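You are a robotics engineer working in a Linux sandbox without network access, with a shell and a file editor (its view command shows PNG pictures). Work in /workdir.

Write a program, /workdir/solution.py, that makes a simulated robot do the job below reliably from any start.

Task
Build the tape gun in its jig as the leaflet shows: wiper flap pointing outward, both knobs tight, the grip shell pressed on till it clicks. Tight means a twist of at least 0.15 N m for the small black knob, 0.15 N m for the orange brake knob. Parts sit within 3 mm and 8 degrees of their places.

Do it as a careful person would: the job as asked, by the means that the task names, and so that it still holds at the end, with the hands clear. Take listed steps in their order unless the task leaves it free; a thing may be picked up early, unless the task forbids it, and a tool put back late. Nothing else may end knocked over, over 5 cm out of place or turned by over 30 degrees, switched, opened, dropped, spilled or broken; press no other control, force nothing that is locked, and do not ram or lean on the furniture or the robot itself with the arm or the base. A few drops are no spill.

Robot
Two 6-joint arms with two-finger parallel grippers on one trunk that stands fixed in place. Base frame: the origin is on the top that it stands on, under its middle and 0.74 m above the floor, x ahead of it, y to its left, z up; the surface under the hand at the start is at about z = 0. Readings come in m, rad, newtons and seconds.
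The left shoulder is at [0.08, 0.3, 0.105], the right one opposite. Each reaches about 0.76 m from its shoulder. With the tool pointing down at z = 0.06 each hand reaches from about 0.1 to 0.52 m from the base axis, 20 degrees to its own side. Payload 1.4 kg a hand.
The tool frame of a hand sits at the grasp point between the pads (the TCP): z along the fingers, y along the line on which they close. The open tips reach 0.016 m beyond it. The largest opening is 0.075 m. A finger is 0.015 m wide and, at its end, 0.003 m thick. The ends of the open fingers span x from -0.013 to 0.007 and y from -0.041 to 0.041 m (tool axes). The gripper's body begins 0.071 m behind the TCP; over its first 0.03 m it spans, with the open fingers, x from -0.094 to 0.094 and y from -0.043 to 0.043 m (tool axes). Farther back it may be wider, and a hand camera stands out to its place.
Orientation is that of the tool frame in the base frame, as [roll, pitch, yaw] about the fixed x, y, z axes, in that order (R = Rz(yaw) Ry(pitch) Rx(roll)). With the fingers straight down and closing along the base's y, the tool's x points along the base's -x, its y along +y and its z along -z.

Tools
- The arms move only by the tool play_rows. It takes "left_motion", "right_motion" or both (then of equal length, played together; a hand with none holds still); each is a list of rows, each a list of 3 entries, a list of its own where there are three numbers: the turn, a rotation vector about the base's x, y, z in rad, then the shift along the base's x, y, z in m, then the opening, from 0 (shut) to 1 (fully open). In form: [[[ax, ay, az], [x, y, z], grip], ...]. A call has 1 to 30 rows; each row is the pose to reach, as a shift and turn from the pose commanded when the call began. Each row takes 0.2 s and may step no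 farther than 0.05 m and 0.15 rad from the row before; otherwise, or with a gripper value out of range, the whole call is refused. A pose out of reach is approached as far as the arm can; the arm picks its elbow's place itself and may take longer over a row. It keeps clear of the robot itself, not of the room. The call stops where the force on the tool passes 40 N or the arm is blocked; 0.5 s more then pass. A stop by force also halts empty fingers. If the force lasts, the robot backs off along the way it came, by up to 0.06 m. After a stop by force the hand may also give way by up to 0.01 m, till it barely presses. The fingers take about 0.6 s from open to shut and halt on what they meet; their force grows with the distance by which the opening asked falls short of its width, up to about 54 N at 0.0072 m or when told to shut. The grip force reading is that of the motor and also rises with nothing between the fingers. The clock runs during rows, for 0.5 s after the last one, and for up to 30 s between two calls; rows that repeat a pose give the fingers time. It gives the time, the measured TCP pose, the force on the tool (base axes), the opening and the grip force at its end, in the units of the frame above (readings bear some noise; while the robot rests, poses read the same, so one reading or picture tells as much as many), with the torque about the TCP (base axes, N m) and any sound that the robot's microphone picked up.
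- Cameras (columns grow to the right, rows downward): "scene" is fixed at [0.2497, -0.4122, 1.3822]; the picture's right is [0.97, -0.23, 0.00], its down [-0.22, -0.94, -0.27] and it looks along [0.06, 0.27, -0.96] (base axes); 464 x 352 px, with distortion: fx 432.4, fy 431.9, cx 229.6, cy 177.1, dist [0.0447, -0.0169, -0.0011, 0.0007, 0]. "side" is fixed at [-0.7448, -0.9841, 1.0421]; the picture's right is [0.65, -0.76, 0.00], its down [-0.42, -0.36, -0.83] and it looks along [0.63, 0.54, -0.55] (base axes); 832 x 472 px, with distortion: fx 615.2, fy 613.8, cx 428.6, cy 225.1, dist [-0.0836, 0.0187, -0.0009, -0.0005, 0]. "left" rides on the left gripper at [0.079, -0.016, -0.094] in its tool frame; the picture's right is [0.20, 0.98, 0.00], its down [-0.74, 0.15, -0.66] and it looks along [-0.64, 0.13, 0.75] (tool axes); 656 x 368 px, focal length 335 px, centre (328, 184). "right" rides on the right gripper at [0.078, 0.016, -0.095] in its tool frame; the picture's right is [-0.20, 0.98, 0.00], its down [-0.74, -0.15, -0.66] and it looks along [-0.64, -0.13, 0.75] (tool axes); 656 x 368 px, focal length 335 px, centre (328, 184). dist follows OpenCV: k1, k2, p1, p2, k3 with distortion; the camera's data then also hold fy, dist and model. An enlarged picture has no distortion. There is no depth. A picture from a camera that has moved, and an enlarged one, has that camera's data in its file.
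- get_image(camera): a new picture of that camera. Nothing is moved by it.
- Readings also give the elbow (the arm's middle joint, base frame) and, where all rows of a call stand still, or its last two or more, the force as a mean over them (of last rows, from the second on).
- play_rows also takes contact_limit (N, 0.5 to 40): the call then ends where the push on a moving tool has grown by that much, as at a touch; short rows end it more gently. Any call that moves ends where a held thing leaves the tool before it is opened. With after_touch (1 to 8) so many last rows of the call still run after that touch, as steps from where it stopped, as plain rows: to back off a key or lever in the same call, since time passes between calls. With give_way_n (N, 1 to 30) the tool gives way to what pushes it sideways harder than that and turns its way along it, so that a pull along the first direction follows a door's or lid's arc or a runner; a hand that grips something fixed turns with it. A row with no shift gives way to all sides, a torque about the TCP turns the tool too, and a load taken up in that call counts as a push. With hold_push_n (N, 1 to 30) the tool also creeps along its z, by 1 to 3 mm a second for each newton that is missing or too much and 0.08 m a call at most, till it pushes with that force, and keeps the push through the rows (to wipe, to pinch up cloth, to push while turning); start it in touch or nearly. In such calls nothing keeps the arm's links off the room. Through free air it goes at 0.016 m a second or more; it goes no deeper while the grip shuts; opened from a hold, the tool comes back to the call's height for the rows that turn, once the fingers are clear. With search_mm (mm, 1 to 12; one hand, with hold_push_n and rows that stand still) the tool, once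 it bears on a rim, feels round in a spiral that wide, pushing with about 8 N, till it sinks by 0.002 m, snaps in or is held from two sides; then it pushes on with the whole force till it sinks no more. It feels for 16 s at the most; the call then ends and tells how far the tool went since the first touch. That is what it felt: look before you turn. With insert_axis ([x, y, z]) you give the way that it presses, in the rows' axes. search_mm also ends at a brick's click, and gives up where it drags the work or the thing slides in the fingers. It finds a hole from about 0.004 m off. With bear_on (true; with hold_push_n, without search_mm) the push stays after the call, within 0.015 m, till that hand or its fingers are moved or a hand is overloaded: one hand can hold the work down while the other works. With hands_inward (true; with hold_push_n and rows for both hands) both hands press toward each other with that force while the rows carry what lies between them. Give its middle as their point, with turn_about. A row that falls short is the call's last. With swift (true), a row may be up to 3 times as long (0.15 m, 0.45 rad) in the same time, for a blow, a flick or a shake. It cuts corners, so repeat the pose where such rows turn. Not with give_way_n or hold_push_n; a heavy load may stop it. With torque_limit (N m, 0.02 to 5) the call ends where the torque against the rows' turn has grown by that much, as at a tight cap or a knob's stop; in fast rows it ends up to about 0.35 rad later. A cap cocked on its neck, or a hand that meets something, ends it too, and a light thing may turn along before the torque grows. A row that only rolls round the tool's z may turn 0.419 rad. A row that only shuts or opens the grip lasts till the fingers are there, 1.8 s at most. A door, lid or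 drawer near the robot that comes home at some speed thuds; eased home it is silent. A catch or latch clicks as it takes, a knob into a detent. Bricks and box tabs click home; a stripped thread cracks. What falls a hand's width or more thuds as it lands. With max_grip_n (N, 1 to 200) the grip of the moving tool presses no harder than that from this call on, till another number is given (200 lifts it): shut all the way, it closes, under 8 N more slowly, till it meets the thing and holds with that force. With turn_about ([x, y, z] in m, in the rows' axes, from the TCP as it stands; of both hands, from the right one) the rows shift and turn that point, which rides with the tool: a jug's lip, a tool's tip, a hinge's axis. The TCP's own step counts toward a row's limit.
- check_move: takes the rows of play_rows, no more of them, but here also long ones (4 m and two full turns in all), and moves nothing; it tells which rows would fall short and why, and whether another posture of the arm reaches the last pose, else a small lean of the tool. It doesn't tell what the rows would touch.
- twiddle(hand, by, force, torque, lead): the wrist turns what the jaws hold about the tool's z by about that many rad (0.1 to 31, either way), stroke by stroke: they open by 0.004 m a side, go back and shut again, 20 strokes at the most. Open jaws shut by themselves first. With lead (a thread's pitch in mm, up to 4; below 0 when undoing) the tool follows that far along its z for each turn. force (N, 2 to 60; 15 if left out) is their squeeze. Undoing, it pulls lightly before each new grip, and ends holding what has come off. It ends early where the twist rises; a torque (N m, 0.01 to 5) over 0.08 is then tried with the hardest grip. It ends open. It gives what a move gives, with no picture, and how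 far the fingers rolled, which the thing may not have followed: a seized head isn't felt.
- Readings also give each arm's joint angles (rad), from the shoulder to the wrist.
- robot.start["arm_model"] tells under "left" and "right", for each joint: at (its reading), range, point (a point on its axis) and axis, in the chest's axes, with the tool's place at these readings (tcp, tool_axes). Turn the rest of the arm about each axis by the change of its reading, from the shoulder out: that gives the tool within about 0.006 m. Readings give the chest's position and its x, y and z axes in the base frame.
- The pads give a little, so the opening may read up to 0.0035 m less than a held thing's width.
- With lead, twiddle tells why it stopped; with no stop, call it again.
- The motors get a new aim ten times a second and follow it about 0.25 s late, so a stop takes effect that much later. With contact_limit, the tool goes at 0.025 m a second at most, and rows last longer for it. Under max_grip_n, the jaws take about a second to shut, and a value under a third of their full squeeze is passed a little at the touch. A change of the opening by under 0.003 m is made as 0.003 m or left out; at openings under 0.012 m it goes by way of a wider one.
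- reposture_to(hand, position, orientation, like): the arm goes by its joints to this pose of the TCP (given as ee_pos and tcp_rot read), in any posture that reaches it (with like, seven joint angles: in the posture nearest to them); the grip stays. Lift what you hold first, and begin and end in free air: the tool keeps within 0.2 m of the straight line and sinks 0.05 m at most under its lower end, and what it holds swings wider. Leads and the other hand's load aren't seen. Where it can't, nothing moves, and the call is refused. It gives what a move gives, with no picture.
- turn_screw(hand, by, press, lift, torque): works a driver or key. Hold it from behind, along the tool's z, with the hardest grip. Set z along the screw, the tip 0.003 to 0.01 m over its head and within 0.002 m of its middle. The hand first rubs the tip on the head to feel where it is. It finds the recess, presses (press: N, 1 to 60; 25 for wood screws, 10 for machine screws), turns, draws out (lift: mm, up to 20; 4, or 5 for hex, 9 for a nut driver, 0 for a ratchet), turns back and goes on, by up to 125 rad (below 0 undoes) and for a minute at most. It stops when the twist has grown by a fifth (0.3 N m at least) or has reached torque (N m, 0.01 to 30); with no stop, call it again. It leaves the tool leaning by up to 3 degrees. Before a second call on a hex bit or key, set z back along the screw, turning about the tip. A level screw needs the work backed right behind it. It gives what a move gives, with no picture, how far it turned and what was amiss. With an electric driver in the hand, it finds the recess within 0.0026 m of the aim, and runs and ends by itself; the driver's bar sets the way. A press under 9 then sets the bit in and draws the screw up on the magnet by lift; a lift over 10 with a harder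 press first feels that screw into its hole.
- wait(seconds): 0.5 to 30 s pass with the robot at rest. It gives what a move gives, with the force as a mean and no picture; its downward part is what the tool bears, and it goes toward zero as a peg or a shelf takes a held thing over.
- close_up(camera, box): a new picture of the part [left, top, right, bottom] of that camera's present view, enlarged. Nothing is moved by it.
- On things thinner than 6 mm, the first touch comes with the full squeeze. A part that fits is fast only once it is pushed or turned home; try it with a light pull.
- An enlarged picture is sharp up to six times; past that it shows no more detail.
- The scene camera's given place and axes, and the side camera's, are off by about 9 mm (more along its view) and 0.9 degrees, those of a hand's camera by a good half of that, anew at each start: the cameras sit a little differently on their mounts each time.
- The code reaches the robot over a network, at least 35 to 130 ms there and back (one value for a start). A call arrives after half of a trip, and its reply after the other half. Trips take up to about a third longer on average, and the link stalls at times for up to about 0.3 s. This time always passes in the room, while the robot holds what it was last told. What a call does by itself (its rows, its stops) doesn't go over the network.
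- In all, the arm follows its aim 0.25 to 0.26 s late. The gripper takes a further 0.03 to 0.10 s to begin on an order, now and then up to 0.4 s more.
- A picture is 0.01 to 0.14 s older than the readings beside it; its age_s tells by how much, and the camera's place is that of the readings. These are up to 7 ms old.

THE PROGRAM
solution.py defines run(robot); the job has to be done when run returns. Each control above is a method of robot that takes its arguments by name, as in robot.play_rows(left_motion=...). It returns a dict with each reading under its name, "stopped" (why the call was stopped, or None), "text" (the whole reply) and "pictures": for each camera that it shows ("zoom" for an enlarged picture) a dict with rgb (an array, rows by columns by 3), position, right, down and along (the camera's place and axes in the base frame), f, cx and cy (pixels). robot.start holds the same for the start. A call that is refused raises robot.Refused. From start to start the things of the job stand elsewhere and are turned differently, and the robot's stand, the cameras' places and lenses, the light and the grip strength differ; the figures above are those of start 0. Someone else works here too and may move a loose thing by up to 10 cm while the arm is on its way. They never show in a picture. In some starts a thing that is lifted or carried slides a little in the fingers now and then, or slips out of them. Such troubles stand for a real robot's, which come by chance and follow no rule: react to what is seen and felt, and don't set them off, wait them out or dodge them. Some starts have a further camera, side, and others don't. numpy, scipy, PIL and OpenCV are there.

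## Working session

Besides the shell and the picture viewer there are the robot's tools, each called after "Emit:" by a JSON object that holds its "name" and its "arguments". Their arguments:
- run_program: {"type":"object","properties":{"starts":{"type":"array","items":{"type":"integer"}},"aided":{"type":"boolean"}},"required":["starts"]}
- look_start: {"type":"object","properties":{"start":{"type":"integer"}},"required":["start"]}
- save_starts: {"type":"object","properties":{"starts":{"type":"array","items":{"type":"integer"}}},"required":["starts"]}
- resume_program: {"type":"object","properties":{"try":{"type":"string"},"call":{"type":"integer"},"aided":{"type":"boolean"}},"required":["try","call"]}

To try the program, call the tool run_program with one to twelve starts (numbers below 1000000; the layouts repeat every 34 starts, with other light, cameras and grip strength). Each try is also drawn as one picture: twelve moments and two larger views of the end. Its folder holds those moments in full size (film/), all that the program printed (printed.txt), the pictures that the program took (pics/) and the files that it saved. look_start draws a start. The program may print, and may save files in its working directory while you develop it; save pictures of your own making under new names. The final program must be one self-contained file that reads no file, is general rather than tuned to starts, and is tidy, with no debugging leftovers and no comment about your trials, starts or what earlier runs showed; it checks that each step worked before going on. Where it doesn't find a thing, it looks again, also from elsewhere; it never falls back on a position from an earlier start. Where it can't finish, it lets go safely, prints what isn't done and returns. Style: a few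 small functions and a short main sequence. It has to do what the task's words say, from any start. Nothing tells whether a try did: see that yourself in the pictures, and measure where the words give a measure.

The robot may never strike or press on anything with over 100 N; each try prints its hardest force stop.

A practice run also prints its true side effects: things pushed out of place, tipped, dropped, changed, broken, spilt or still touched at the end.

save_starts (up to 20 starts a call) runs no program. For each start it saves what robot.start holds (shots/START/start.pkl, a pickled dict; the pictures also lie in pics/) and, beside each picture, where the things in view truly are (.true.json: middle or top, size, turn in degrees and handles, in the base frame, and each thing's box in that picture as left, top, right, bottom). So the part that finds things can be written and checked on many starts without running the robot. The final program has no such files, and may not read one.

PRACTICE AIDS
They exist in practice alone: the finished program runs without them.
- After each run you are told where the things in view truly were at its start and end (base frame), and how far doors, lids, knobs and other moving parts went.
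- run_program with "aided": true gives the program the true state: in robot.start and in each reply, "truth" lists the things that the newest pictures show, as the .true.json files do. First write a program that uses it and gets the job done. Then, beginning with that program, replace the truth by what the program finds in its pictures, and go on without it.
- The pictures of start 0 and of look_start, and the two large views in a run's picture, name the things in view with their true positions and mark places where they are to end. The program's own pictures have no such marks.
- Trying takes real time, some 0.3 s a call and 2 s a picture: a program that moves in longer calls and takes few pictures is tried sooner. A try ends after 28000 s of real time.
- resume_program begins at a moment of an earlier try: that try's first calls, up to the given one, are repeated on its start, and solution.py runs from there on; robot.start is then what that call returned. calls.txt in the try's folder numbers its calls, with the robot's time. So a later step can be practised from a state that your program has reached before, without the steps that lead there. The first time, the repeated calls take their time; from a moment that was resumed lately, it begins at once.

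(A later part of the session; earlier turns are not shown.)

```bash
cd /workdir; cat src/c_vision.py src/d_arm.py
```

```text
# ---------------------------------------------------------------- measuring by edges

class Photo:
    def __init__(self, picture):
        self.rgb, self.f = picture['rgb'], picture['f']
        self.centre = np.array([picture['cx'], picture['cy']]) - .5
        self.size = np.array(self.rgb.shape[1::-1])
        u, _, v = np.linalg.svd(np.array([picture['right'], picture['down'], picture['along']]).T)
        self.T = pose(u @ v, picture['position'])
        self.zoom = 1.
        smooth = cv2.GaussianBlur((self.rgb / np.float32(255)) ** .75 * 255, (0, 0), .7)
        gx, gy = (cv2.Scharr(smooth, cv2.CV_32F, *d) / 32 for d in ((1, 0), (0, 1)))
        self.slopes = np.dstack([(gx * gx - gy * gy).mean(2), (2 * gx * gy).mean(2)])

    def project(self, points):
        return points[..., :2] / np.maximum(points[..., 2:], 1e-3) * self.f + self.centre

    def outline(self, shape, T, covers=()):
        """The edge points in view of a shape at T in the camera: in the shape, in the picture, and their normals."""
        eye = inv(T)[:3, 3]
        points, tangents = shape.edges(eye)
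        seen = apply(T, points)
        uv = self.project(seen)
        ok = (seen[:, 2] > .02) & (uv > 2).all(1) & (uv < self.size - 3).all(1)
        ok[ok] = ~shape.hides(points[ok], eye)
        for cover, place, grow in covers:
            ok[ok] = ~cover.hides(apply(inv(place), seen[ok]), inv(place)[:3, 3], grow)
        along = self.project(seen[ok] + 1e-4 * tangents[ok] @ T[:3, :3].T) - uv[ok]
        return points[ok], uv[ok], along[:, ::-1] * (1, -1) / np.maximum(np.linalg.norm(along, axis=1, keepdims=True), 1e-9)

    def nearest_edges(self, uv, normals, reach):
        """How far along each normal the picture has an edge, and how sure that is."""
        steps = np.arange(-np.ceil(reach) - 1, np.ceil(reach) + 1.1, .5)
        g = cv2.remap(self.slopes, np.float32(uv[:, None] + steps[:, None] * normals[:, None]), None, cv2.INTER_LINEAR)
        nx, ny = normals[:, :1], normals[:, 1:]
        g = np.sqrt(np.maximum(0, g[..., 0] * (nx * nx - ny * ny) + g[..., 1] * 2 * nx * ny))
        before, middle, after, steps = g[:, :-4], g[:, 2:-2], g[:, 4:], steps[2:-2]
        sure = ((middle >= g[:, 1:-3]) & (middle > g[:, 3:-1])) * middle ** 2 / (middle ** 2 + 16)
        best = np.arange(len(uv)), (sure * np.sqrt(middle) * np.exp(-1.5 * (steps / reach) ** 2)).argmax(1)
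        a, b, c = before[best], middle[best], after[best]
        return steps[best[1]] + np.clip((a - c) / np.minimum(2 * (a - 2 * b + c), -1e-6), -.6, .6), sure[best]

    def jacobian(self, T, points, normals):
        seen = apply(T, points)
        g = np.c_[normals, -(normals * seen[:, :2]).sum(1) / seen[:, 2]] * self.f / seen[:, 2:] @ T[:3, :3]
        return np.c_[g, np.cross(points, g)]

    def slide(self, shape, T, span, covers=()):
        """Slides the outline over the picture by up to span pixels; gives the best score and pose."""
        _, uv, normals = self.outline(shape, T, covers)
        if len(uv) < 8:
            return 0., T
        bins = np.round(np.arctan2(normals[:, 1], normals[:, 0]) / np.pi * 8).astype(int) % 8
        width = 2 * span + 1
        total = np.zeros((width, width), np.float32)
        for b in np.unique(bins):
            edges = np.maximum(0, self.slopes @ np.float32([np.cos(b * np.pi / 4), np.sin(b * np.pi / 4)]))
            edges = np.pad(cv2.GaussianBlur(edges / (edges + 60), (0, 0), 1.5), span, constant_values=.15)
            for u, v in uv[bins == b].round().astype(int):
                total += edges[v:v + width, u:u + width]
        best = np.array(np.unravel_index(total.argmax(), total.shape))[::-1] - span
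        old, new = (np.r_[uv.mean(0) + d - self.centre, self.f] for d in (0, best))
        return total.max() / len(uv), pose(rot(np.cross(old, new) / np.linalg.norm(old) / np.linalg.norm(new))) @ T


Fit = namedtuple('Fit', 'T information share count')


def fit(photos, shape, T, trust, reaches, covers=(), prior=None):
    """Moves the shape's pose T in the camera till its edges lie on those of the photos."""
    prior = T if prior is None else prior
    for reach in reaches:
        rows = []
        for photo in photos:
            points, uv, normals = photo.outline(shape, T, covers)
            if len(uv):
                k = photo.zoom ** .5
                offsets, sure = photo.nearest_edges(uv, normals, reach * k)
                rows.append((photo.jacobian(T, points, normals) / k, offsets / k, sure))
        if not rows:
            return Fit(T, np.zeros((6, 6)), 0., 0)
        J, offsets, sure = (np.concatenate(column) for column in zip(*rows))
        pull, step = trust @ untwist(inv(T) @ prior), np.zeros(6)
        for k in .6, .45, .3, .3:
            w = sure / (1 + ((offsets - J @ step) / (k * reach)) ** 2) ** 2 / max(1, reach / 2) ** 2
            information = J.T * w @ J
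            step = np.linalg.solve(information + trust, J.T * w @ offsets + pull)
        T = T @ twist(step)
    return Fit(T, information, float(np.mean(sure * (abs(offsets - J @ step) < 1))), len(offsets))


WIDE, NARROW = (10, 8, 6, 5, 4, 3, 3, 2, 2), (4, 3, 2, 2)


# ---------------------------------------------------------------- arms

JAWS = .075
SAG = np.array([0, .001, .005, .005, 0, 0])
# Camera mount, joint zeros, place of the foot and sag of three joints: how far each may be off.
SPREAD = np.array([.005] * 3 + [.008] * 3 + [.05] * 6 + [.02, .02, .008, .02, .02, .03] + [.001, .002, .002])
PLAY = np.diag([.0005] * 3 + [.002] * 3) ** 2
SHAKE = np.array([1, 1, -1, 1, -1, 1.])


class Arm:
    """One arm, with a model of its errors that it learns from its views of the jig."""

    def __init__(self, robot, hand):
        self.robot, self.hand = robot, hand
        self.errors, self.views, self.bias = np.zeros(len(SPREAD)), [], np.eye(4)
        self.seen_mount, self.mount_weight = MOUNT[hand], np.zeros((6, 6))
        self.grip, self.load, self.parked = 1., None, False
        self.read(robot.start)
        self.aim, self.rests = self.q, 0

    def read(self, reply):
        q, side = reply[self.hand + '_joint angles'], SIDE[self.hand]
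        self.q = np.array([-side * q[0], q[1], q[3] - np.pi / 2, q[4] - np.pi / 2, side * (q[5] - np.pi / 2), side * q[6]])
        self.opening, self.force = reply[self.hand + '_opening'], np.array(reply[self.hand + '_force'])
        return reply

    def bend(self, q, errors):
        return errors[6:12] + (SAG + np.concatenate([[0], errors[18:], [0, 0]])) * gravity(q)

    def model(self, q, errors):
        return twist(errors[12:18]) @ forward(self.hand, q + self.bend(q, errors))

    def tool(self, q=None):
        """Where the tool truly is at these readings."""
        return self.bias @ self.model(self.q if q is None else q, self.errors)

    def joints(self, T):
        """The readings at which the tool truly is at T, or None."""
        q = inverse(self.hand, inv(self.bias @ twist(self.errors[12:18])) @ T)
        return None if q is None else q - self.bend(q - self.errors[6:12], self.errors)

    def slack(self, T):
        """How far the joints stay from their limits at T; below zero out of reach."""
        q = self.joints(T)
        return -1. if q is None else min((q - LOWEST).min(), (HIGHEST - q).min())

    def mount(self):
        return MOUNT[self.hand] @ twist(self.errors[:6])

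    def camera(self):
        return self.tool() @ self.mount()

    def fingers(self, grow=.0015):
        return finger_shape(self.opening + (.002 if self.load else 0)), inv(self.mount()), grow

    def photo(self):
        photo = Photo(self.robot.get_image(camera=self.hand)['pictures'][self.hand])
        q = inverse(self.hand, photo.T @ inv(MOUNT[self.hand]))
        self.q = self.q if q is None else q
        return photo

    def close_up(self, photo, points):
        """An enlarged photo of these points of the camera's frame."""
        uv = np.clip(photo.project(points), 0, photo.size - 1)
        half = min(.5, max(1 / 12, ((np.ptp(uv, axis=0) + 24) / photo.size).max() / 2)) * photo.size
        middle = np.clip((uv.min(0) + uv.max(0)) / 2, half, photo.size - half)
        box = np.r_[middle - half, middle + half].round().astype(int).tolist()
        enlarged = Photo(self.robot.close_up(camera=self.hand, box=box)['pictures']['zoom'])
        enlarged.zoom = enlarged.f / photo.f
        return enlarged

    def misfit(self, errors, q, camera):
        mount = MOUNT[self.hand] @ twist(errors[:6])
        return untwist(inv(self.model(q, errors)) @ camera @ inv(mount))

    def learn(self, camera, doubt):
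        """Takes in the true pose of the camera at the present readings; doubt is its covariance in the tool's frame."""
        self.views.append((self.q, camera, np.linalg.cholesky(np.linalg.inv(doubt + PLAY)).T))
        self.views = self.views[:12] + self.views[12:][-24:]

        def residuals(errors):
            mount = untwist(self.seen_mount @ inv(MOUNT[self.hand] @ twist(errors[:6])))
            return np.concatenate([errors / SPREAD, self.mount_weight @ mount] +
                                  [weight @ self.misfit(errors, q, seen) for q, seen, weight in self.views])

        for _ in range(3 if len(self.views) < 6 else 1):
            r = residuals(self.errors)
            J = np.array([residuals(self.errors + step) - r for step in np.eye(len(SPREAD)) * 1e-6]).T / 1e-6
            self.errors = self.errors - np.linalg.lstsq(J, r, rcond=None)[0]
        rest = PLAY @ np.linalg.solve(doubt + PLAY, self.misfit(self.errors, self.q, camera))
        T = self.model(self.q, self.errors)
        self.bias = shift(*T[:3, :3] @ rest[:3])

    def play(self, path, opening=None, **options):
        """Runs through a list of joint angles, a row for each; gives the last reply."""
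        self.grip = self.grip if opening is None else float(np.clip(opening / JAWS, 0, 1))
        for first in range(0, len(path), 30):
            start, rows = forward(self.hand, self.aim), []
            for self.aim in path[first:first + 30]:
                T = forward(self.hand, self.aim)
                rows.append([rotvec(T[:3, :3] @ start[:3, :3].T).tolist(), (T[:3, 3] - start[:3, 3]).tolist(), self.grip])
            reply = self.read(self.robot.play_rows(**{self.hand + '_motion': rows}, **options))
            if reply['stopped']:
                note('   stopped:', reply['stopped'])  #DEV
                self.aim, self.rests = self.q, 0
                break
        return reply

    def steps(self, a, b, pace=.03):
        """Joint angles from a to b, starting and ending gently."""
        poses = [forward(self.hand, a + (b - a) * t) for t in np.linspace(0, 1, 9)]
        n = int(8 * 1.3 * max(max(distance(A, B) / pace, angle(A, B) / .13) for A, B in zip(poses, poses[1:]))) + 1
        t = np.arange(1, n + 1) / n
        return list(a + np.outer(t - .25 * np.sin(2 * np.pi * t) / (2 * np.pi), b - a))

    def straight(self, T, pace=.01):
        """Joint angles along a straight line of the tool from the present aim to T."""
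        start = self.tool(self.aim)
        x = untwist(inv(start) @ T)
        n = int(max(np.linalg.norm(x[:3]) / pace, np.linalg.norm(x[3:]) / .1)) + 1
        path = [self.joints(start @ twist(x * (i + 1) / n)) for i in range(n)]
        if any(q is None for q in path):
            raise Trouble('a move is out of reach')
        return path

    def move(self, T, pace=.01, opening=None, **options):
        return self.play(self.straight(T, pace), opening, **options)

    def settle(self, T, size=.02, rows=24):
        """Goes to T with a fading shake, which keeps the joints' friction from holding the tool off its aim."""
        path = self.straight(T)
        path += [path[-1] + SHAKE * size * (1 - k / (rows - 1)) * (-1) ** k for k in range(rows)]
        reply = self.play(path)
        self.rests += 1
        self.aim = self.aim + (self.q - self.aim) / min(self.rests, 4)
        return reply

    def wiggle(self, T, radius, rows=30):
        """Goes to T while circling ever wider about the way, so that a hole finds its post."""
        line = self.straight(T, distance(self.tool(self.aim), T) / (rows * .4) + 1e-6)
        path = []
        for k in range(rows):
            fade = min(1, (rows - 1 - k) / 5)
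            r = radius * min(1, .4 + k / rows) * fade
            q = self.joints(shift(r * np.cos(1.75 * k), r * np.sin(1.75 * k)) @ self.tool(line[min(k, len(line) - 1)]))
            path.append((line[-1] if q is None else q) + SHAKE * .012 * fade * (-1) ** k)
        return self.play(path)

    def jaws(self, opening, **options):
        return self.play([self.aim] * 3, opening, **options)
```

```bash
cd /workdir; cat src/e_parts.py src/g_cell.py
```

```text
# ---------------------------------------------------------------- parts and room

Grasp = namedtuple('Grasp', 'T width cost seats')
TILTS, STEEP = range(-20, 51, 10), (-50, 50)


def grasps(point, width, depth, tilts=TILTS, yaws=(0,), cost=0., seats=True):
    """Tool poses in a part's frame that hold point (mm) so deep beyond the TCP, tilted about the closing line.

    Those that do not seat the part only serve to lay it down anew."""
    return [Grasp(aimed(np.array(point) / 1000, np.radians(yaw), np.radians(tilt)) @ shift(z=-depth / 1000),
                  width / 1000, cost + abs(tilt - 5) / 30, seats) for yaw in yaws for tilt in tilts]


class Part:
    def __init__(self, name, shape, colour, seat, top, turns, holds, flip=0):
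        """In mm: its seat on the frame and the top of what it is slipped over. It looks alike in so many turns
        about its z, and also upside down where flip gives its height."""
        self.name, self.shape, self.colour, self.holds = name, shape, colour, holds
        self.seat, self.rise = shift(*np.array(seat) / 1000), (top - seat[2]) / 1000
        self.round = turns > 6
        self.flips = [np.eye(4)] + [shift(z=flip / 1000) @ turn(x=np.pi)] * bool(flip)
        self.turns = [over @ turn(z=2 * np.pi * k / turns) for over in self.flips for k in range(turns)]
        self.skin = shape.skin(.005)
        self.T, self.seated = None, False


def roller_grasps(width):
    return grasps((0, 0, 28), width, 3) + grasps((0, 0, 38), width, 3, cost=.4) + grasps((0, 0, 38), width, 11, STEEP, seats=False)


def knob_grasps(width):
    return grasps((0, 0, 10), width, 9, (0,), (30,)) + grasps((0, 0, 10), width, 9, yaws=(30,), seats=False)


def tape_gun_parts():
    """The parts in the order of the leaflet."""
    wiper = grasps((0, 0, 26), 16, 3, yaws=(0, 180)) + grasps((0, 0, 38), 16, 3, yaws=(0, 180), cost=.5)
    wiper += grasps((-14, 0, 36), 44, 12, STEEP, (90, -90), seats=False)
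    return [
        Part('pressure roller', roller_shape(15), 'black', (-54, 38, 15), 76, 36, roller_grasps(30), 50),
        Part('guide roller', roller_shape(7.5), 'yellow', (-20, 26, 15), 76, 36, roller_grasps(15), 50),
        Part('wiper', wiper_shape(), 'red', (-60, 80, 15), 67, 1, wiper, 50),
        Part('cover', cover_shape(), 'green', (-40, 54, 67), 89, 1, grasps((0, 0, 5), 56, 11.5, yaws=(90, -90))),
        Part('black knob', knob_shape(10.3, 11.5, 6.3, 3.2), 'black', (-26, 80, 75), 89, 6, knob_grasps(22)),
        Part('hub', hub_shape(), 'green', (41, 66, 15), 94, 36, grasps((0, 0, 30), 36.5, 4)),
        Part('tape roll', roll_shape(), 'orange', (41, 66, 19), 94, 36, grasps((0, 0, 28), 58, 4), 48),
        Part('retaining disc', disc_shape(), 'white', (41, 66, 67), 94, 36, grasps((0, 0, 9), 22, 10.5)),
        Part('orange knob', knob_shape(13.2, 14.5, 7.5, 4.25), 'orange', (41, 66, 80), 94, 6, knob_grasps(28)),
        Part('grip shell', shell_shape(), 'black', (36, -48, 40), 46, 2, grasps((0, 0, 9), 29, 9, yaws=(90,))),
    ]


REST = Shape().block(rect(-87, 117, 190, 258), 0, 8).block(rect(42, 49, 205, 243), 8, 16).block(rect(89, 96, 205, 243), 8, 16)
REST.block(circle(-59, 224, 4, 8), 8, 30).block(circle(-8, 224, 4, 8), 8, 30)
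ROBOT = Shape().block(circle(0, 0, 50), 0, 900)
for side in SIDE.values():
    ROBOT.block(circle(60, 300 * side, 55), 0, 170).block(rect(20, 100, 300 * side - 105, 300 * side + 105), 0, 12)


class Relief:
    """A height map of all that stands on the table."""
    CELL, CORNER, MARGINS = .0015, np.array([-.45, -.9]), (.0015, .004, .008, .015)

    def __init__(self, things):
        heights = np.zeros((1200, 1000), np.float32)
        solids = [apply(T, corners) for shape, T in things for corners in shape.solids]
        for corners in sorted(solids, key=lambda c: c[:, 2].max()):
            outline = cv2.convexHull(np.int32((corners[:, :2] - self.CORNER) / self.CELL * 16))
            cv2.fillConvexPoly(heights, outline, float(corners[:, 2].max()), shift=4)
        self.maps = []
        for margin in self.MARGINS:
            disc = cv2.getStructuringElement(cv2.MORPH_ELLIPSE, (2 * int(margin / self.CELL - .4) + 1,) * 2)
            grown = cv2.dilate(heights, disc)
            self.maps.append(np.where(grown > 0, grown + margin, 0))

    def room(self, points):
        """How many of the growing margins these points keep; 0 where they would touch something."""
        u, v = np.clip((points[:, :2] - self.CORNER) / self.CELL + .5, 0, (999, 1199)).astype(int).T
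        for level, heights in enumerate(self.maps):
            if (points[:, 2] < heights[v, u]).any():
                return level
        return len(self.maps)


# ---------------------------------------------------------------- the work place

Way = namedtuple('Way', 'cost T')
Plan = namedtuple('Plan', 'cost arm grasp source goal relay')
BACK = .045


class Cell:
    """The robot and what is known of the things before it."""

    def __init__(self, robot):
        self.robot = robot
        self.arms = [Arm(robot, hand) for hand in SIDE]
        self.parts = tape_gun_parts()
        self.jig = self.frame = self.leaflet = None

    def seat(self, part):
        return self.frame @ part.seat

    def relief(self, without=None):
        things = [(ROBOT, np.eye(4))] + [(p.shape, p.T) for p in self.parts if p is not without and p.T is not None]
        if self.jig is not None:
            things += [(BASE, self.jig), (REST, self.jig), (FRAME, self.frame)]
        if self.leaflet is not None:
            things.append((LEAFLET, self.leaflet))
        return Relief(things)

    def covers(self, arm, camera, without=None):
        """What may hide edges from the camera of this arm."""
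        things = [(p.shape, inv(camera) @ p.T, .001) for p in self.parts if p is not without and p.T is not None]
        if arm.load and arm.load[0] is not without:
            things.append((arm.load[0].shape, inv(arm.mount()) @ arm.load[1], .003))
        return things + [arm.fingers()]


def raised(arm, T, z):
    """Joint angles with the tool lifted to the height z, tilted outward as far as the reach asks."""
    p = np.r_[T[:2, 3], max(z, T[2, 3])]
    out = (p - foot(arm.hand)) * (1, 1, 0)
    out /= np.linalg.norm(out)
    for k in range(24):
        lifted = pose(rot(np.cross(out, (0, 0, .05 * k))) @ T[:3, :3], p - out * .004 * k)
        if arm.slack(lifted) > .02:
            return arm.joints(lifted)
    return arm.joints(T) if arm.slack(T) > -1 else arm.aim


def routes(arm, start, goal):
    """Lists of joint angles that lead from the present aim to the goal: low and direct ones first."""
    end = arm.joints(goal)
    for reach in None, .33, .26:
        for z in 0, .07, .1, .13, .16, .19, .22, .26:
            a, b = raised(arm, start, z), raised(arm, goal, z)
            over = [] if reach is None else [raised(arm, aimed(foot(arm.hand) + reach * np.r_[np.cos(q[0]), np.sin(q[0]), 0], q[0], .2), max(z, .13))
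                                             for q in (a, b)]
            yield [arm.aim, a, *over, b, end]


def crowding(arm, corners, points, relief):
    """How much a route lacks of the room that it should keep, which is less near its ends."""
    ends, lack = [arm.tool(q) for q in (corners[0], corners[-1])], 0
    for a, b in zip(corners, corners[1:]):
        for t in np.linspace(0, 1, int(abs(b - a).max() / .025) + 2):
            T = arm.tool(a + (b - a) * t)
            away = min(np.linalg.norm((T - end)[:2, 3]) + .05 * angle(T, end) for end in ends)
            placed = apply(T, points)
            room = relief.room(placed) * (placed[:, 2].min() > min(.012, away - .002))
            lack += max(0, min(4, 1 + int(away / .008)) - room) ** 2
    return lack


def drive(cell, arm, goal):
    """Takes the tool to the pose goal over all that is in the way, and no higher than needed."""
    if arm.slack(goal) < -.02:
        raise Trouble('a pose is out of the reach of the %s arm' % arm.hand)
    relief, points = cell.relief(), hand_points(arm.hand, arm.opening)
    if arm.load:
        points = np.vstack([points, apply(arm.load[1], arm.load[0].skin)])
    lack, corners = np.inf, None
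    for route in routes(arm, arm.tool(arm.aim), goal):
        lack, corners = min((lack, corners), (crowding(arm, route, points, relief), route), key=lambda r: r[0])
        if not lack:
            break
    note('   travel lack', lack) if lack else None  #DEV
    legs = [arm.steps(a, b) + [b] for a, b in zip(corners, corners[1:]) if abs(b - a).max() > .004]
    reply = arm.play([q for leg in legs for q in leg] + [corners[-1]] * 2)
    arm.rests, arm.parked = 0, False
    if reply['stopped'] or distance(arm.tool(), goal) > .025:
        raise Trouble('the %s arm was held up on its way' % arm.hand)


def park(cell, arm, yaw=1.45):
    if arm.parked != yaw:
        out = yaw * SIDE[arm.hand]
        drive(cell, arm, aimed(foot(arm.hand) + (.27 * np.cos(out), .27 * np.sin(out), .2), out, .3))
        arm.parked = yaw


def travel(cell, arm, goal):
    """Takes the tool to the pose goal, with the other arm out of the way."""
    for other in cell.arms:
        if other is not arm:
            park(cell, other)
    drive(cell, arm, goal)


def measure_mount(arm):
    """Finds the camera's true place on the hand from the outline of the open fingers."""
    shape, nominal, photo = finger_shape(arm.opening), inv(MOUNT[arm.hand]), arm.photo()
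    T = max((photo.slide(shape, shift(z=dz) @ nominal, 40) for dz in np.linspace(-.015, .015, 7)), key=lambda s: s[0])[1]
    T = pose(nominal[:3, :3], T[:3, 3])
    found = fit([photo], shape, T, weights(*[.006] * 3, *[.007] * 3), (8, 6, 4, 3, 3, 2, 2), prior=nominal)
    arm.seen_mount = inv(found.T)
    arm.mount_weight = np.linalg.cholesky(np.linalg.inv(np.linalg.inv(found.information + np.eye(6)) + PLAY / 4)).T
    arm.errors[:6] = untwist(nominal @ arm.seen_mount)
    note('mount', arm.hand, round(found.share, 2), (arm.errors[:6] * 1000).round(1))  #DEV
    return found.share > .5


def sight_jig(cell, arm, photo, span=0):
    """Corrects the arm by a photo of the jig; span is how many pixels it may be off. Tells whether it was seen."""
    camera = arm.camera()
    covers, expected = cell.covers(arm, camera), inv(camera) @ cell.frame
    T = expected
    if span:
        rolls = np.linspace(-.09, .09, 7) if span > 40 else [0]
        T = max((photo.slide(JIG, turn(z=a) @ expected, span, covers) for a in rolls), key=lambda s: s[0])[1]
    loose = weights(*[.01] * 3, *[.03] * 3)
    found = fit([photo], JIG, T, loose, WIDE if span else WIDE[2:], covers)
    if found.share < .35 or found.count < 60:
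        note('   jig not seen', found.share, found.count)  #DEV
        return False
    move = adjoint(arm.mount() @ found.T)
    before = arm.tool()  #DEV
    arm.learn(cell.frame @ inv(found.T), move @ np.linalg.inv(found.information / 4 + loose) @ move.T)
    keep('jig', photo, JIG, found, covers, d=(arm.tool() - before)[:3, 3])  #DEV
    return True


def calibration_poses(cell, arm, count):
    """Tool poses from which the hand camera sees the jig, with the joints as different as can be."""
    relief, points, random = cell.relief(), hand_points(arm.hand, JAWS), np.random.default_rng(0)
    middle = apply(cell.jig, np.array([0, .03, .03]))
    out = middle - foot(arm.hand)
    choices = []
    for _ in range(700):
        yaw = np.arctan2(out[1], out[0]) + random.uniform(-1.7, 1.7)
        T = aimed(middle, yaw, random.uniform(-.3, .6), random.uniform(-.25, .25))
        camera = T @ arm.mount()
        T[:3, 3] += middle - apply(camera, np.r_[random.uniform(-.05, .05), random.uniform(-.04, .02), random.uniform(.24, .45)])
        if T[2, 3] > .1 and arm.slack(T) > .12 and relief.room(apply(T @ shift(z=.025), points)) == 4:
            choices.append((T, np.r_[arm.joints(T), 6 * T[:3, 3]]))
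    picked = [min(choices, key=lambda c: abs(c[1][5]) + 10 * abs(np.linalg.norm(c[0][:3, 3] - middle) - .2))]
    while len(picked) < count:
        picked.append(max(choices, key=lambda c: min(np.linalg.norm(c[1] - p[1]) for p in picked)))
    tour = picked[:1]
    while len(tour) < count:
        tour.append(min((p for p in picked if all(p is not t for t in tour)), key=lambda p: np.linalg.norm(p[1] - tour[-1][1])))
    return [T for T, _ in tour]


def calibrate(cell, arm):
    for T in calibration_poses(cell, arm, 10):
        if arm.slack(T) > 0:
            travel(cell, arm, T)
            sight_jig(cell, arm, arm.photo(), 80 if len(arm.views) < 4 else 30)
    if len(arm.views) < 5:
        raise Trouble('the %s hand camera does not find the jig' % arm.hand)


# ---------------------------------------------------------------- planning

def gape(grasp, spare):
    return min(JAWS, grasp.width + 2 * spare)


def best_way(arm, part, grasp, place, relief, rise=0.):
    """The cheapest tool pose for this grasp of the part at place, over the part's like poses; None if there is none.

    With a rise, the part is to be lowered from that far above."""
    ways = []
    for spin in part.turns:
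        T = place @ spin @ grasp.T
        slack = arm.slack(T) if T[2, 2] < -.5 and abs(T[2, 1]) < .3 else -1
        if slack > .05:
            slack = min(slack, arm.slack(T @ shift(z=-BACK)) + .02, arm.slack(shift(z=rise + .012) @ T))
        if slack > .05:
            ways.append(Way(.15 * arm.joints(T)[5] ** 2 + 8 * max(0, .2 - slack), T))
    points, best = hand_points(arm.hand, gape(grasp, .004 if rise else .007)), None
    for way in sorted(ways, key=lambda w: w.cost):
        if best and best.cost < way.cost:
            break
        placed = apply(way.T, points)
        room = min(relief.room(placed - way.T[:3, 2] * back) for back in (0, BACK / 2, BACK)) * (placed[:, 2].min() > 0)
        cost = way.cost + (np.inf, 2., .6, .15, 0.)[room]
        if room and (best is None or cost < best.cost):
            best = Way(cost, way.T)
    return best


def options(cell, part, place, relief, rise=0., among=None):
    """The arms and grasps that can hold the part at place, each with its best way; costs add to those of among."""
    among = [(arm, grasp, Way(grasp.cost, None)) for arm in cell.arms for grasp in part.holds] if among is None else among
    found = [(arm, grasp, best_way(arm, part, grasp, place, relief, rise), before) for arm, grasp, before in among]
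    return [(arm, grasp, Way(way.cost + before.cost, (way.T, before.T))) for arm, grasp, way, before in found if way]


def relay_places(cell, part, relief, arms):
    """Free places on the table where the part can be stood, the handiest for these arms first."""
    known = [p.T[:2, 3] for p in cell.parts if p.T is not None] + [foot(hand)[:2] for hand in SIDE]
    table = ConvexHull(known + list(apply(cell.jig, at(rect(-.12, .15, -.2, .3), 0))[:, :2])).equations
    radius = np.linalg.norm(part.skin[:, :2], axis=1).max() + .005
    around = at(np.vstack([circle(0, 0, radius * k, 36) for k in (0, .3, .6, .8, 1)]), .001)
    spots = [np.array([x, y, 0]) for x in np.arange(.1, .56, .02) for y in np.arange(-.5, .51, .02)]
    spots = [p for p in spots if (table[:, :2] @ p[:2] + table[:, 2]).max() < 0 and relief.room(around + p) == 4]
    spots.sort(key=lambda p: sum(min(abs(np.linalg.norm(p - foot(arm.hand)) - .33) for arm in group) for group in arms)
               + .1 * np.linalg.norm(p - part.T[:3, 3]))
    apart = []
    for p in spots:
        if all(np.linalg.norm(p - other) > .05 for other in apart):
            apart.append(p)
            yield [pose(p=p) @ turn(z=a) for a in np.arange(0, 2 * np.pi / len(part.turns) * len(part.flips), .27)]


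def make_plan(cell, part):
    """How to take the part to its seat, or else to a place on the table from where that can be done."""
    relief, cheapest = cell.relief(part), lambda found: min(found, key=lambda o: o[2].cost, default=None)
    seating = options(cell, part, cell.seat(part), relief, part.rise,
                      [(arm, grasp, Way(grasp.cost, None)) for arm in cell.arms for grasp in part.holds if grasp.seats])
    plans, direct = [], cheapest(options(cell, part, part.T, relief, 0, seating))
    if direct:
        arm, grasp, (cost, (source, (goal, _))) = direct
        plans.append(Plan(cost, arm, grasp, source, goal, None))
    taking = options(cell, part, part.T, relief) if seating and (not direct or direct[2].cost > 4) else []
    for tried, places in enumerate(relay_places(cell, part, relief, [{o[0] for o in seating}, {o[0] for o in taking}]) if taking else ()):
        if tried > (5 if plans else 40):
            break
        for place in places:
            second = cheapest(options(cell, part, place, relief, 0, seating))
            first = second and cheapest(options(cell, part, place, relief, .001, taking))
            if first:
                arm, grasp, (cost, (goal, (source, _))) = first
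                plans.append(Plan(cost + second[2].cost + 1, arm, grasp, source, goal, place))
    if not plans:
        raise Trouble('no grasp takes the %s to its place' % part.name)
    return min(plans, key=lambda p: p.cost)
```

```bash
cd /workdir; cat src/h_steps.py dev/harness.py dev/x1.py dev/x2.py dev/lib.py dev/offline.py dev/t.py dev/util.py dev/truth.py dev/drawing.py
```

```text
# ---------------------------------------------------------------- handling

def measure_part(cell, arm, part, photo):
    """Refines the pose of a part that rests near its known place; tells whether it is there."""
    camera = arm.camera()
    covers, expected = cell.covers(arm, camera, part), inv(camera) @ part.T
    trust = weights(.01, .01, .003, .01, .01, .001 if part.round else .2)
    if part.name == 'cover':
        trust = weights(.01, .01, .005, .1, .03, .2)
    starts = [expected @ turn(x=a) for a in ((-.17, 0, .17) if part.name == 'cover' else (0,))]
    found = max((fit([photo], part.shape, photo.slide(part.shape, T, 30, covers)[1], trust, WIDE[2:], covers) for T in starts), key=lambda f: f.share)
    zoom = arm.close_up(photo, apply(found.T, part.skin))
    found = fit([photo, zoom], part.shape, found.T, trust, NARROW, covers, prior=expected if part.name != 'cover' else None)
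    keep(part.name, zoom, part.shape, found, covers, d=(camera @ found.T - part.T)[:3, 3])  #DEV
    if found.share > .4:
        part.T = camera @ found.T
    return found.share > .4


def like_pose(part, place, held, near):
    """The tool pose nearest to near that holds the part (at held in the tool) in one of its like poses at place."""
    place = min((place @ over for over in part.flips), key=lambda T: -T[:3, 2] @ (near @ held)[:3, 2])
    if part.round:
        R = place[:3, :3].T @ near[:3, :3] @ held[:3, :3]
        return place @ turn(z=np.arctan2(R[1, 0] - R[0, 1], R[0, 0] + R[1, 1])) @ inv(held)
    return min((place @ spin @ inv(held) for spin in part.turns), key=lambda T: angle(T, near))


def pick(cell, part, plan):
    arm, grasp = plan.arm, plan.grasp
    arm.jaws(JAWS)
    travel(cell, arm, plan.source @ shift(z=-BACK))
    if not measure_part(cell, arm, part, arm.photo()):
        raise Trouble('the %s is not where it was' % part.name)
    T = like_pose(part, part.T, inv(grasp.T), plan.source)
    arm.jaws(gape(grasp, .007))
    arm.settle(T @ shift(z=-.02))
    note('   pre', mm(untwist(inv(T @ shift(z=-.02)) @ arm.tool())))  #DEV
    arm.move(T, .005)
    note('   at', mm(untwist(inv(T) @ arm.tool())), arm.force)  #DEV
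    arm.settle(T, .012, 12)
    note('   settled', mm(untwist(inv(T) @ arm.tool())), arm.force)  #DEV
    arm.jaws(0, max_grip_n=200)
    note('   shut', mm(arm.opening), _state['last'][arm.hand + '_grasp_force'], mm(untwist(inv(T) @ arm.tool())), arm.force)  #DEV
    if abs(arm.opening - grasp.width + .0015) > .004:
        raise Trouble('the fingers missed the %s' % part.name)
    held = inv(arm.tool()) @ part.T
    arm.load = part, held
    part.T = None
    arm.move(shift(z=.015) @ arm.tool(arm.aim), .005)


def measure_load(cell, arm, photo):
    """Measures how the part sits in the fingers."""
    part, held = arm.load
    view = inv(arm.mount())
    covers, expected = [arm.fingers()], view @ held
    move = adjoint(held)
    trust = move.T @ weights(.003, .001, .003, .01, .06, .01) @ move + weights(9, 9, 9, 9, 9, .001 if part.round else 9)
    zoom = arm.close_up(photo, apply(expected, part.skin))
    found = fit([photo], part.shape, photo.slide(part.shape, expected, 12, covers)[1], trust, WIDE[2:], covers, prior=expected)
    found = fit([photo, zoom], part.shape, found.T, trust, NARROW, covers, prior=expected)
    keep('held', zoom, part.shape, found, covers, d=untwist(inv(view) @ found.T @ inv(held)))  #DEV
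    if found.share > .4:
        arm.load = part, inv(view) @ found.T
    return found.share > .4


def align(cell, part, plan):
    """Brings the held part just over its post; gives the tool's pose with the part seated."""
    arm = plan.arm
    for k in range(4):
        photo = arm.photo()
        if not measure_load(cell, arm, photo):
            raise Trouble('the %s is not in the fingers' % part.name)
        sight_jig(cell, arm, photo, 0 if k else 20)
        seated = like_pose(part, cell.seat(part), arm.load[1], plan.goal)
        off = (arm.tool() @ arm.load[1] - seated @ arm.load[1])[:2, 3]
        note('   off', mm(off), 'tool', mm(untwist(inv(shift(z=part.rise + .004) @ seated) @ arm.tool())), truth_of(part, cell))  #DEV
        if k and np.linalg.norm(off) < .001 and angle(seated, arm.tool()) < .015:
            break
        arm.settle(shift(z=part.rise + .004) @ seated)
    return seated


def lower(arm, seated, top, bottom=0.):
    """Works the held part down its post from the height top; gives the height at which it stays."""
    height = lambda: arm.tool()[2, 3] - seated[2, 3]
    arm.wiggle(shift(z=max(top - .009, bottom - .005)) @ seated, .003, 20)
    note('   in', mm(untwist(inv(seated) @ arm.tool())), mm(height()), arm.force)  #DEV
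    while height() > bottom + .003:
        before = height()
        for radius in 0, .0045, .006:
            goal = shift(z=max(before - (.009 if radius else .016), bottom - .006)) @ seated
            arm.wiggle(goal, radius, 30 if radius else 12)
            note('   down', radius, mm(untwist(inv(seated) @ arm.tool())), mm(height()), arm.force)  #DEV
            if height() < max(before - .004, bottom + .003):
                break
        else:
            break
    return height()


def let_go(cell, arm, grasp, spare):
    """Opens the fingers, once they no longer pull or push, and draws them back."""
    part, held = arm.load
    arm.settle(arm.tool(), .012, 10)
    arm.jaws(gape(grasp, spare))
    part.T, arm.load = arm.tool() @ held, None
    arm.move(arm.tool(arm.aim) @ shift(z=-BACK))


def put_down(cell, part, plan):
    arm = plan.arm
    travel(cell, arm, shift(z=.015) @ plan.goal)
    if not measure_load(cell, arm, arm.photo()):
        raise Trouble('the %s is not in the fingers' % part.name)
    T = like_pose(part, plan.relay, arm.load[1], plan.goal)
    arm.settle(shift(z=.008) @ T)
    arm.wiggle(shift(z=-.005) @ T, 0, 16)
    note('   put', mm(untwist(inv(T) @ arm.tool())), arm.force)  #DEV
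    let_go(cell, arm, plan.grasp, .007)
    part.T = plan.relay


def put_on(cell, part, plan):
    arm = plan.arm
    travel(cell, arm, shift(z=part.rise + .01) @ like_pose(part, cell.seat(part), arm.load[1], plan.goal))
    for _ in range(4):
        seated = align(cell, part, plan)
        checkpoint(cell, 'hover ' + part.name)  #DEV
        if lower(arm, seated, part.rise) < .004:
            break
        arm.move(shift(z=part.rise + .008) @ seated, .005)
    else:
        raise Trouble('the %s does not go on' % part.name)
    let_go(cell, arm, plan.grasp, .004)
    part.T = cell.seat(part)




# ---------------------------------------------------------------- dev harness
import json as _json, pickle as _pickle, os as _os, sys as _sys, time as _time, traceback as _tb
np.set_printoptions(precision=4, suppress=True, linewidth=170)
_sys.path.insert(0, '/workdir/dev')
from truth import NS
exec(open('/workdir/dev/drawing.py').read())
_log = open('log.txt', 'w'); _state = dict(n=0, k=0, truth={}, t0=_time.time())
def note(*a): print('[%d]' % _state['n'], *a, file=_log, flush=True)
def keep(tag, photo, shape, found, covers=(), **kw):
    _state['k'] += 1
    note('   fit', _state['k'], tag, 'share %.2f n %d' % (found.share, found.count), *['%s %s' % (k, (np.array(v) * 1000).round(1)) for k, v in kw.items()])
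    _os.makedirs('fits', exist_ok=True)
    _pickle.dump(dict(tag=tag, png=cv2.imencode('.png', photo.rgb)[1], f=photo.f, centre=photo.centre, zoom=photo.zoom, T=found.T, share=found.share, covers=[(c.solids, T, g) for c, T, g in covers], kw=kw), open('fits/%03d.pkl' % _state['k'], 'wb'))
    cv2.imwrite('fits/%03d.jpg' % _state['k'], draw(photo, shape, found.T, covers, k=1.5)[::-1, ::-1, ::-1])
class Logged:
    def __init__(s, robot):
        s.r = robot; s.start = robot.start; s.Refused = robot.Refused; s.f = open('log.jsonl', 'w'); s.w('start', {}, robot.start)
    def w(s, name, kw, r):
        for t in r.get('truth', []): _state['truth'][t['name']] = t
        d = {k: v for k, v in r.items() if k not in ('pictures', 'arm_model')}
        _state['last'] = d
        s.f.write(_json.dumps({'n': _state['n'], 'call': name, 'kw': kw, 'r': d}, default=lambda o: o.tolist() if hasattr(o, 'tolist') else str(o)) + '\n'); s.f.flush()
    def __getattr__(s, name):
        def f(**kw):
            _state['n'] += 1
            r = getattr(s.r, name)(**kw); s.w(name, kw, r); return r
        return f
def _start():
    return _os.getcwd().split('start')[-1].split('_')[0]
def checkpoint(cell, tag):
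    d = dict(n=_state['n'], arms=[{k: v for k, v in a.__dict__.items() if k not in ('robot', 'load')} for a in cell.arms],
             loads=[a.load and (a.load[0].name,) + tuple(a.load[1:]) for a in cell.arms],
             parts=[(p.T, p.seated) for p in cell.parts], cell={k: v for k, v in cell.__dict__.items() if k not in ('robot', 'arms', 'parts')})
    _pickle.dump(d, open('ck_%s.pkl' % tag.replace(' ', '_'), 'wb')); note('checkpoint', tag, 'real %.0f' % (_time.time() - _state['t0']))
def restore(cell, path):
    d = _pickle.load(open(path, 'rb')); _state['n'] = d['n']; cell.__dict__.update(d['cell'])
    for p, (T, s) in zip(cell.parts, d['parts']): p.T, p.seated = T, s
    for a, v, l in zip(cell.arms, d['arms'], d['loads']):
        a.rests = 0; a.parked = False; a.__dict__.update(v); a.load = l and ([p for p in cell.parts if p.name == l[0]][0],) + tuple(l[1:])
def from_truth(cell):
    from truth import truth
    T = truth(int(_start()))
    cell.jig = cell.frame = true_pose(T['frame']); cell.leaflet = true_pose(T['leaflet']) if 'leaflet' in T else None
    for p in cell.parts: p.T = true_pose(T[NS[TN[p.name]]])
def mm(x): return (np.array(x) * 1000).round(1)
def truth_of(part, cell):
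    t = _state['truth'].get(TN[part.name])
    if t is None: return ''
    f = _state['truth'].get('tape gun frame')
    return 'true %s yaw %s tilt %s' % (mm((inv(true_pose(f)) @ true_pose(t) - part.seat)[:3, 3]), t['yaw'], t['tilt']) if f else ''
def said(r): return [l for l in r['text'].split('\n') if not l.startswith(('left_', 'right_', 'chest'))]
def run(robot):
    robot=Logged(robot);cell=Cell(robot);from_truth(cell)
    for arm in cell.arms:
        park(cell,arm);measure_mount(arm)
    for arm in cell.arms:
        calibrate(cell,arm);park(cell,arm);note(arm.hand,mm(arm.errors))
    checkpoint(cell,'cal')
def run(robot):
    robot=Logged(robot);cell=Cell(robot);restore(cell,'/workdir/runs/016_start10/ck_on_knob.pkl')
    arm=cell.arms[0];part=arm.load[0]
    G=aimed((0,0,.01),0,0)@shift(z=-.009)
    P=lambda a,z=0:shift(z=z)@cell.seat(part)@turn(z=a)@G
    yaw=lambda:np.arctan2(-arm.tool()[1,0],-arm.tool()[0,0])
    ok=[a for a in np.arange(-3.1,3.1,.05) if arm.slack(P(a))>.1];note(ok[0],ok[-1],len(ok),yaw(),'hi',arm.joints(P(ok[-1])),'lo',arm.joints(P(ok[0])))
    lo,hi=ok[0],ok[-1]
    def arc(a,b,z,pace): return [arm.joints(P(t,z)) for t in np.linspace(a,b,int(abs(b-a)/pace)+2)[1:]]
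    arm.settle(arm.tool(),.012,10);arm.jaws(.034);a=yaw();arm.move(P(a,.001))
    for k in range(16):
        arm.play(arc(a,hi,.001,.14));arm.settle(P(hi,.001),.016,10);arm.jaws(0,max_grip_n=30);o=arm.opening
        r=arm.play(arc(hi,lo,.0005,.14),torque_limit=.2)
        a=yaw();m=r['left_moment'];arm.photo()
        note(k,'open',mm(o),'yaw %.2f..%.2f'%(hi,a),'m',m,'f',arm.force,mm(untwist(inv(P(a))@arm.tool())),truth_of(part,cell),said(r)[1:])
        if r['stopped']: checkpoint(cell,'stop%d'%k)
        if r['stopped'] and k>4: break
        arm.jaws(.034)
import sys,glob;sys.path.insert(0,'/workdir/dev')
from util import *
from truth import truth,NS
def note(*a): print(*a)
def keep(*a,**k): pass
for _f in sorted(glob.glob('/workdir/src/[a-y]_*.py')): exec(compile(open(_f).read(),_f,'exec'))
exec(open('/workdir/dev/drawing.py').read())
exec(open('/workdir/dev/lib.py').read())
class Fake:
    def __init__(s,st): s.start=pickle.load(open(f'/workdir/shots/{st}/start.pkl','rb'))
def fake_cell(st):
    cell=Cell(Fake(st));T=truth(st)
    cell.jig=cell.frame=true_pose(T['frame']) if 'frame' in T else shift(.396,.192)@turn(z=-np.pi/4)
    cell.leaflet=true_pose(T['leaflet']) if 'leaflet' in T else None
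    for p in cell.parts: p.T=true_pose(T[NS[TN[p.name]]])
    return cell
exec(open('/workdir/dev/offline.py').read())
import time
for st in range(34):
    cell=fake_cell(st);out=[];t=time.time()
    for p in cell.parts:
        try: pl=make_plan(cell,p)
        except Trouble: pl=None
        out.append('   --    ' if pl is None else '%s%s%2d %4.1f'%(pl.arm.hand[0],' ' if pl.relay is None else '*',round(np.degrees(np.arccos(-pl.source[2,2]))),pl.cost))
        p.T=cell.seat(p)
    print('%2d'%st,'|'.join(out),round(time.time()-t))
import json,glob,os,sys,pickle
import numpy as np,cv2
from PIL import Image
np.set_printoptions(precision=4,suppress=True,linewidth=170)
def loadpic(path):
    p=json.load(open(path[:-4]+'.json'));p['rgb']=np.array(Image.open(path).convert('RGB'));return p
def loadlog(run):
    log=[json.loads(l) for l in open(run+'/log.jsonl')]
    fs=sorted((f for f in glob.glob(run+'/pics/*.png') if not os.path.basename(f).startswith('000')),key=lambda f:int(os.path.basename(f).split('_')[0]))
    for e,f in zip([e for e in log if e['call'] in('get_image','close_up')],fs): e['file']=f
    return log
def backproject(p,uv,z):
    d=np.array(p['along'])+np.array(p['right'])*(uv[0]-p['cx'])/p['f']+np.array(p['down'])*(uv[1]-p['cy'])/p['f']
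    o=np.array(p['position']);return o+d*(z-o[2])/d[2]
def sheet(ims,out,cols=3,scale=1.0):
    if scale!=1: ims=[cv2.resize(i,None,fx=scale,fy=scale,interpolation=cv2.INTER_AREA if scale<1 else cv2.INTER_CUBIC) for i in ims]
    w=max(i.shape[1] for i in ims);h=max(i.shape[0] for i in ims)
    rows=(len(ims)+cols-1)//cols
    W=np.zeros((h*rows,w*min(cols,len(ims)),3),np.uint8)
    for k,i in enumerate(ims): W[(k//cols)*h:(k//cols)*h+i.shape[0],(k%cols)*w:(k%cols)*w+i.shape[1]]=i
    Image.fromarray(W).save(out)
import json,glob,numpy as np
NS={"tape gun frame":'frame',"pressure roller":'proller',"guide roller":'groller',"tape wiper":'wiper',"roller cover":'cover',"small black knob":'bknob',"tape hub":'hub',"small tape roll":'roll',"retaining disc":'disc',"orange brake knob":'oknob',"grip shell":'shell',"tape gun leaflet":'leaflet'}
def truth(s):
    T={}
    for f in sorted(glob.glob(f'/workdir/shots/{s%34}/pics/*.true.json')):
        for t in json.load(open(f))['things']: T[NS[t['name']]]=t
    return T
if __name__=='__main__':
  for s in range(34):
    T=truth(s)
    out=[]
    for n in list(NS.values())[:-1]:
        if n not in T: out.append('-');continue
        c=np.array(T[n]['centre'][:2])
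        l=np.linalg.norm(c-[.06,.3]);r=np.linalg.norm(c-[.06,-.3])
        out.append(f"{n[:4]} {l*100:2.0f}/{r*100:2.0f}")
    print(f'{s:2d}',' '.join(out),[(n,t['tilt']) for n,t in T.items() if t['tilt']], T['cover']['centre'][2])
def draw(photo,shape,T,covers=(),img=None,k=2):
    img=cv2.resize(photo.rgb,None,fx=k,fy=k,interpolation=cv2.INTER_CUBIC) if img is None else img
    P,uv,n=photo.outline(shape,T,covers)
    if len(uv):
        z=photo.zoom**.5;d,w=photo.nearest_edges(uv,n,2*z)
        for p,a,b in zip(uv,d,w):
            cv2.circle(img,tuple((((p+.5)*k-.5)*16).round().astype(int).tolist()),14,(0,255,0) if b>.4 and abs(a)<z else (255,0,255),-1,cv2.LINE_AA,4)
    return img
TN=dict(zip(['pressure roller','guide roller','wiper','cover','black knob','hub','tape roll','retaining disc','orange knob','grip shell'],
 ["pressure roller","guide roller","tape wiper","roller cover","small black knob","tape hub","small tape roll","retaining disc","orange brake knob","grip shell"]))
def true_pose(t):
    T=pose(p=t['centre'])@turn(z=np.radians(t['yaw']))
    if 'leaflet' in t['name']: return T@turn(z=np.pi/2)@shift(-.0965,0,-.1325)
    if 'frame' in t['name']: return T@shift(z=-t['centre'][2])
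    if t['tilt']>45: T=T@turn(x=np.pi/2)
    return T@shift(.014 if 'wiper' in t['name'] else 0,0,-t['size'][2]/2)
```

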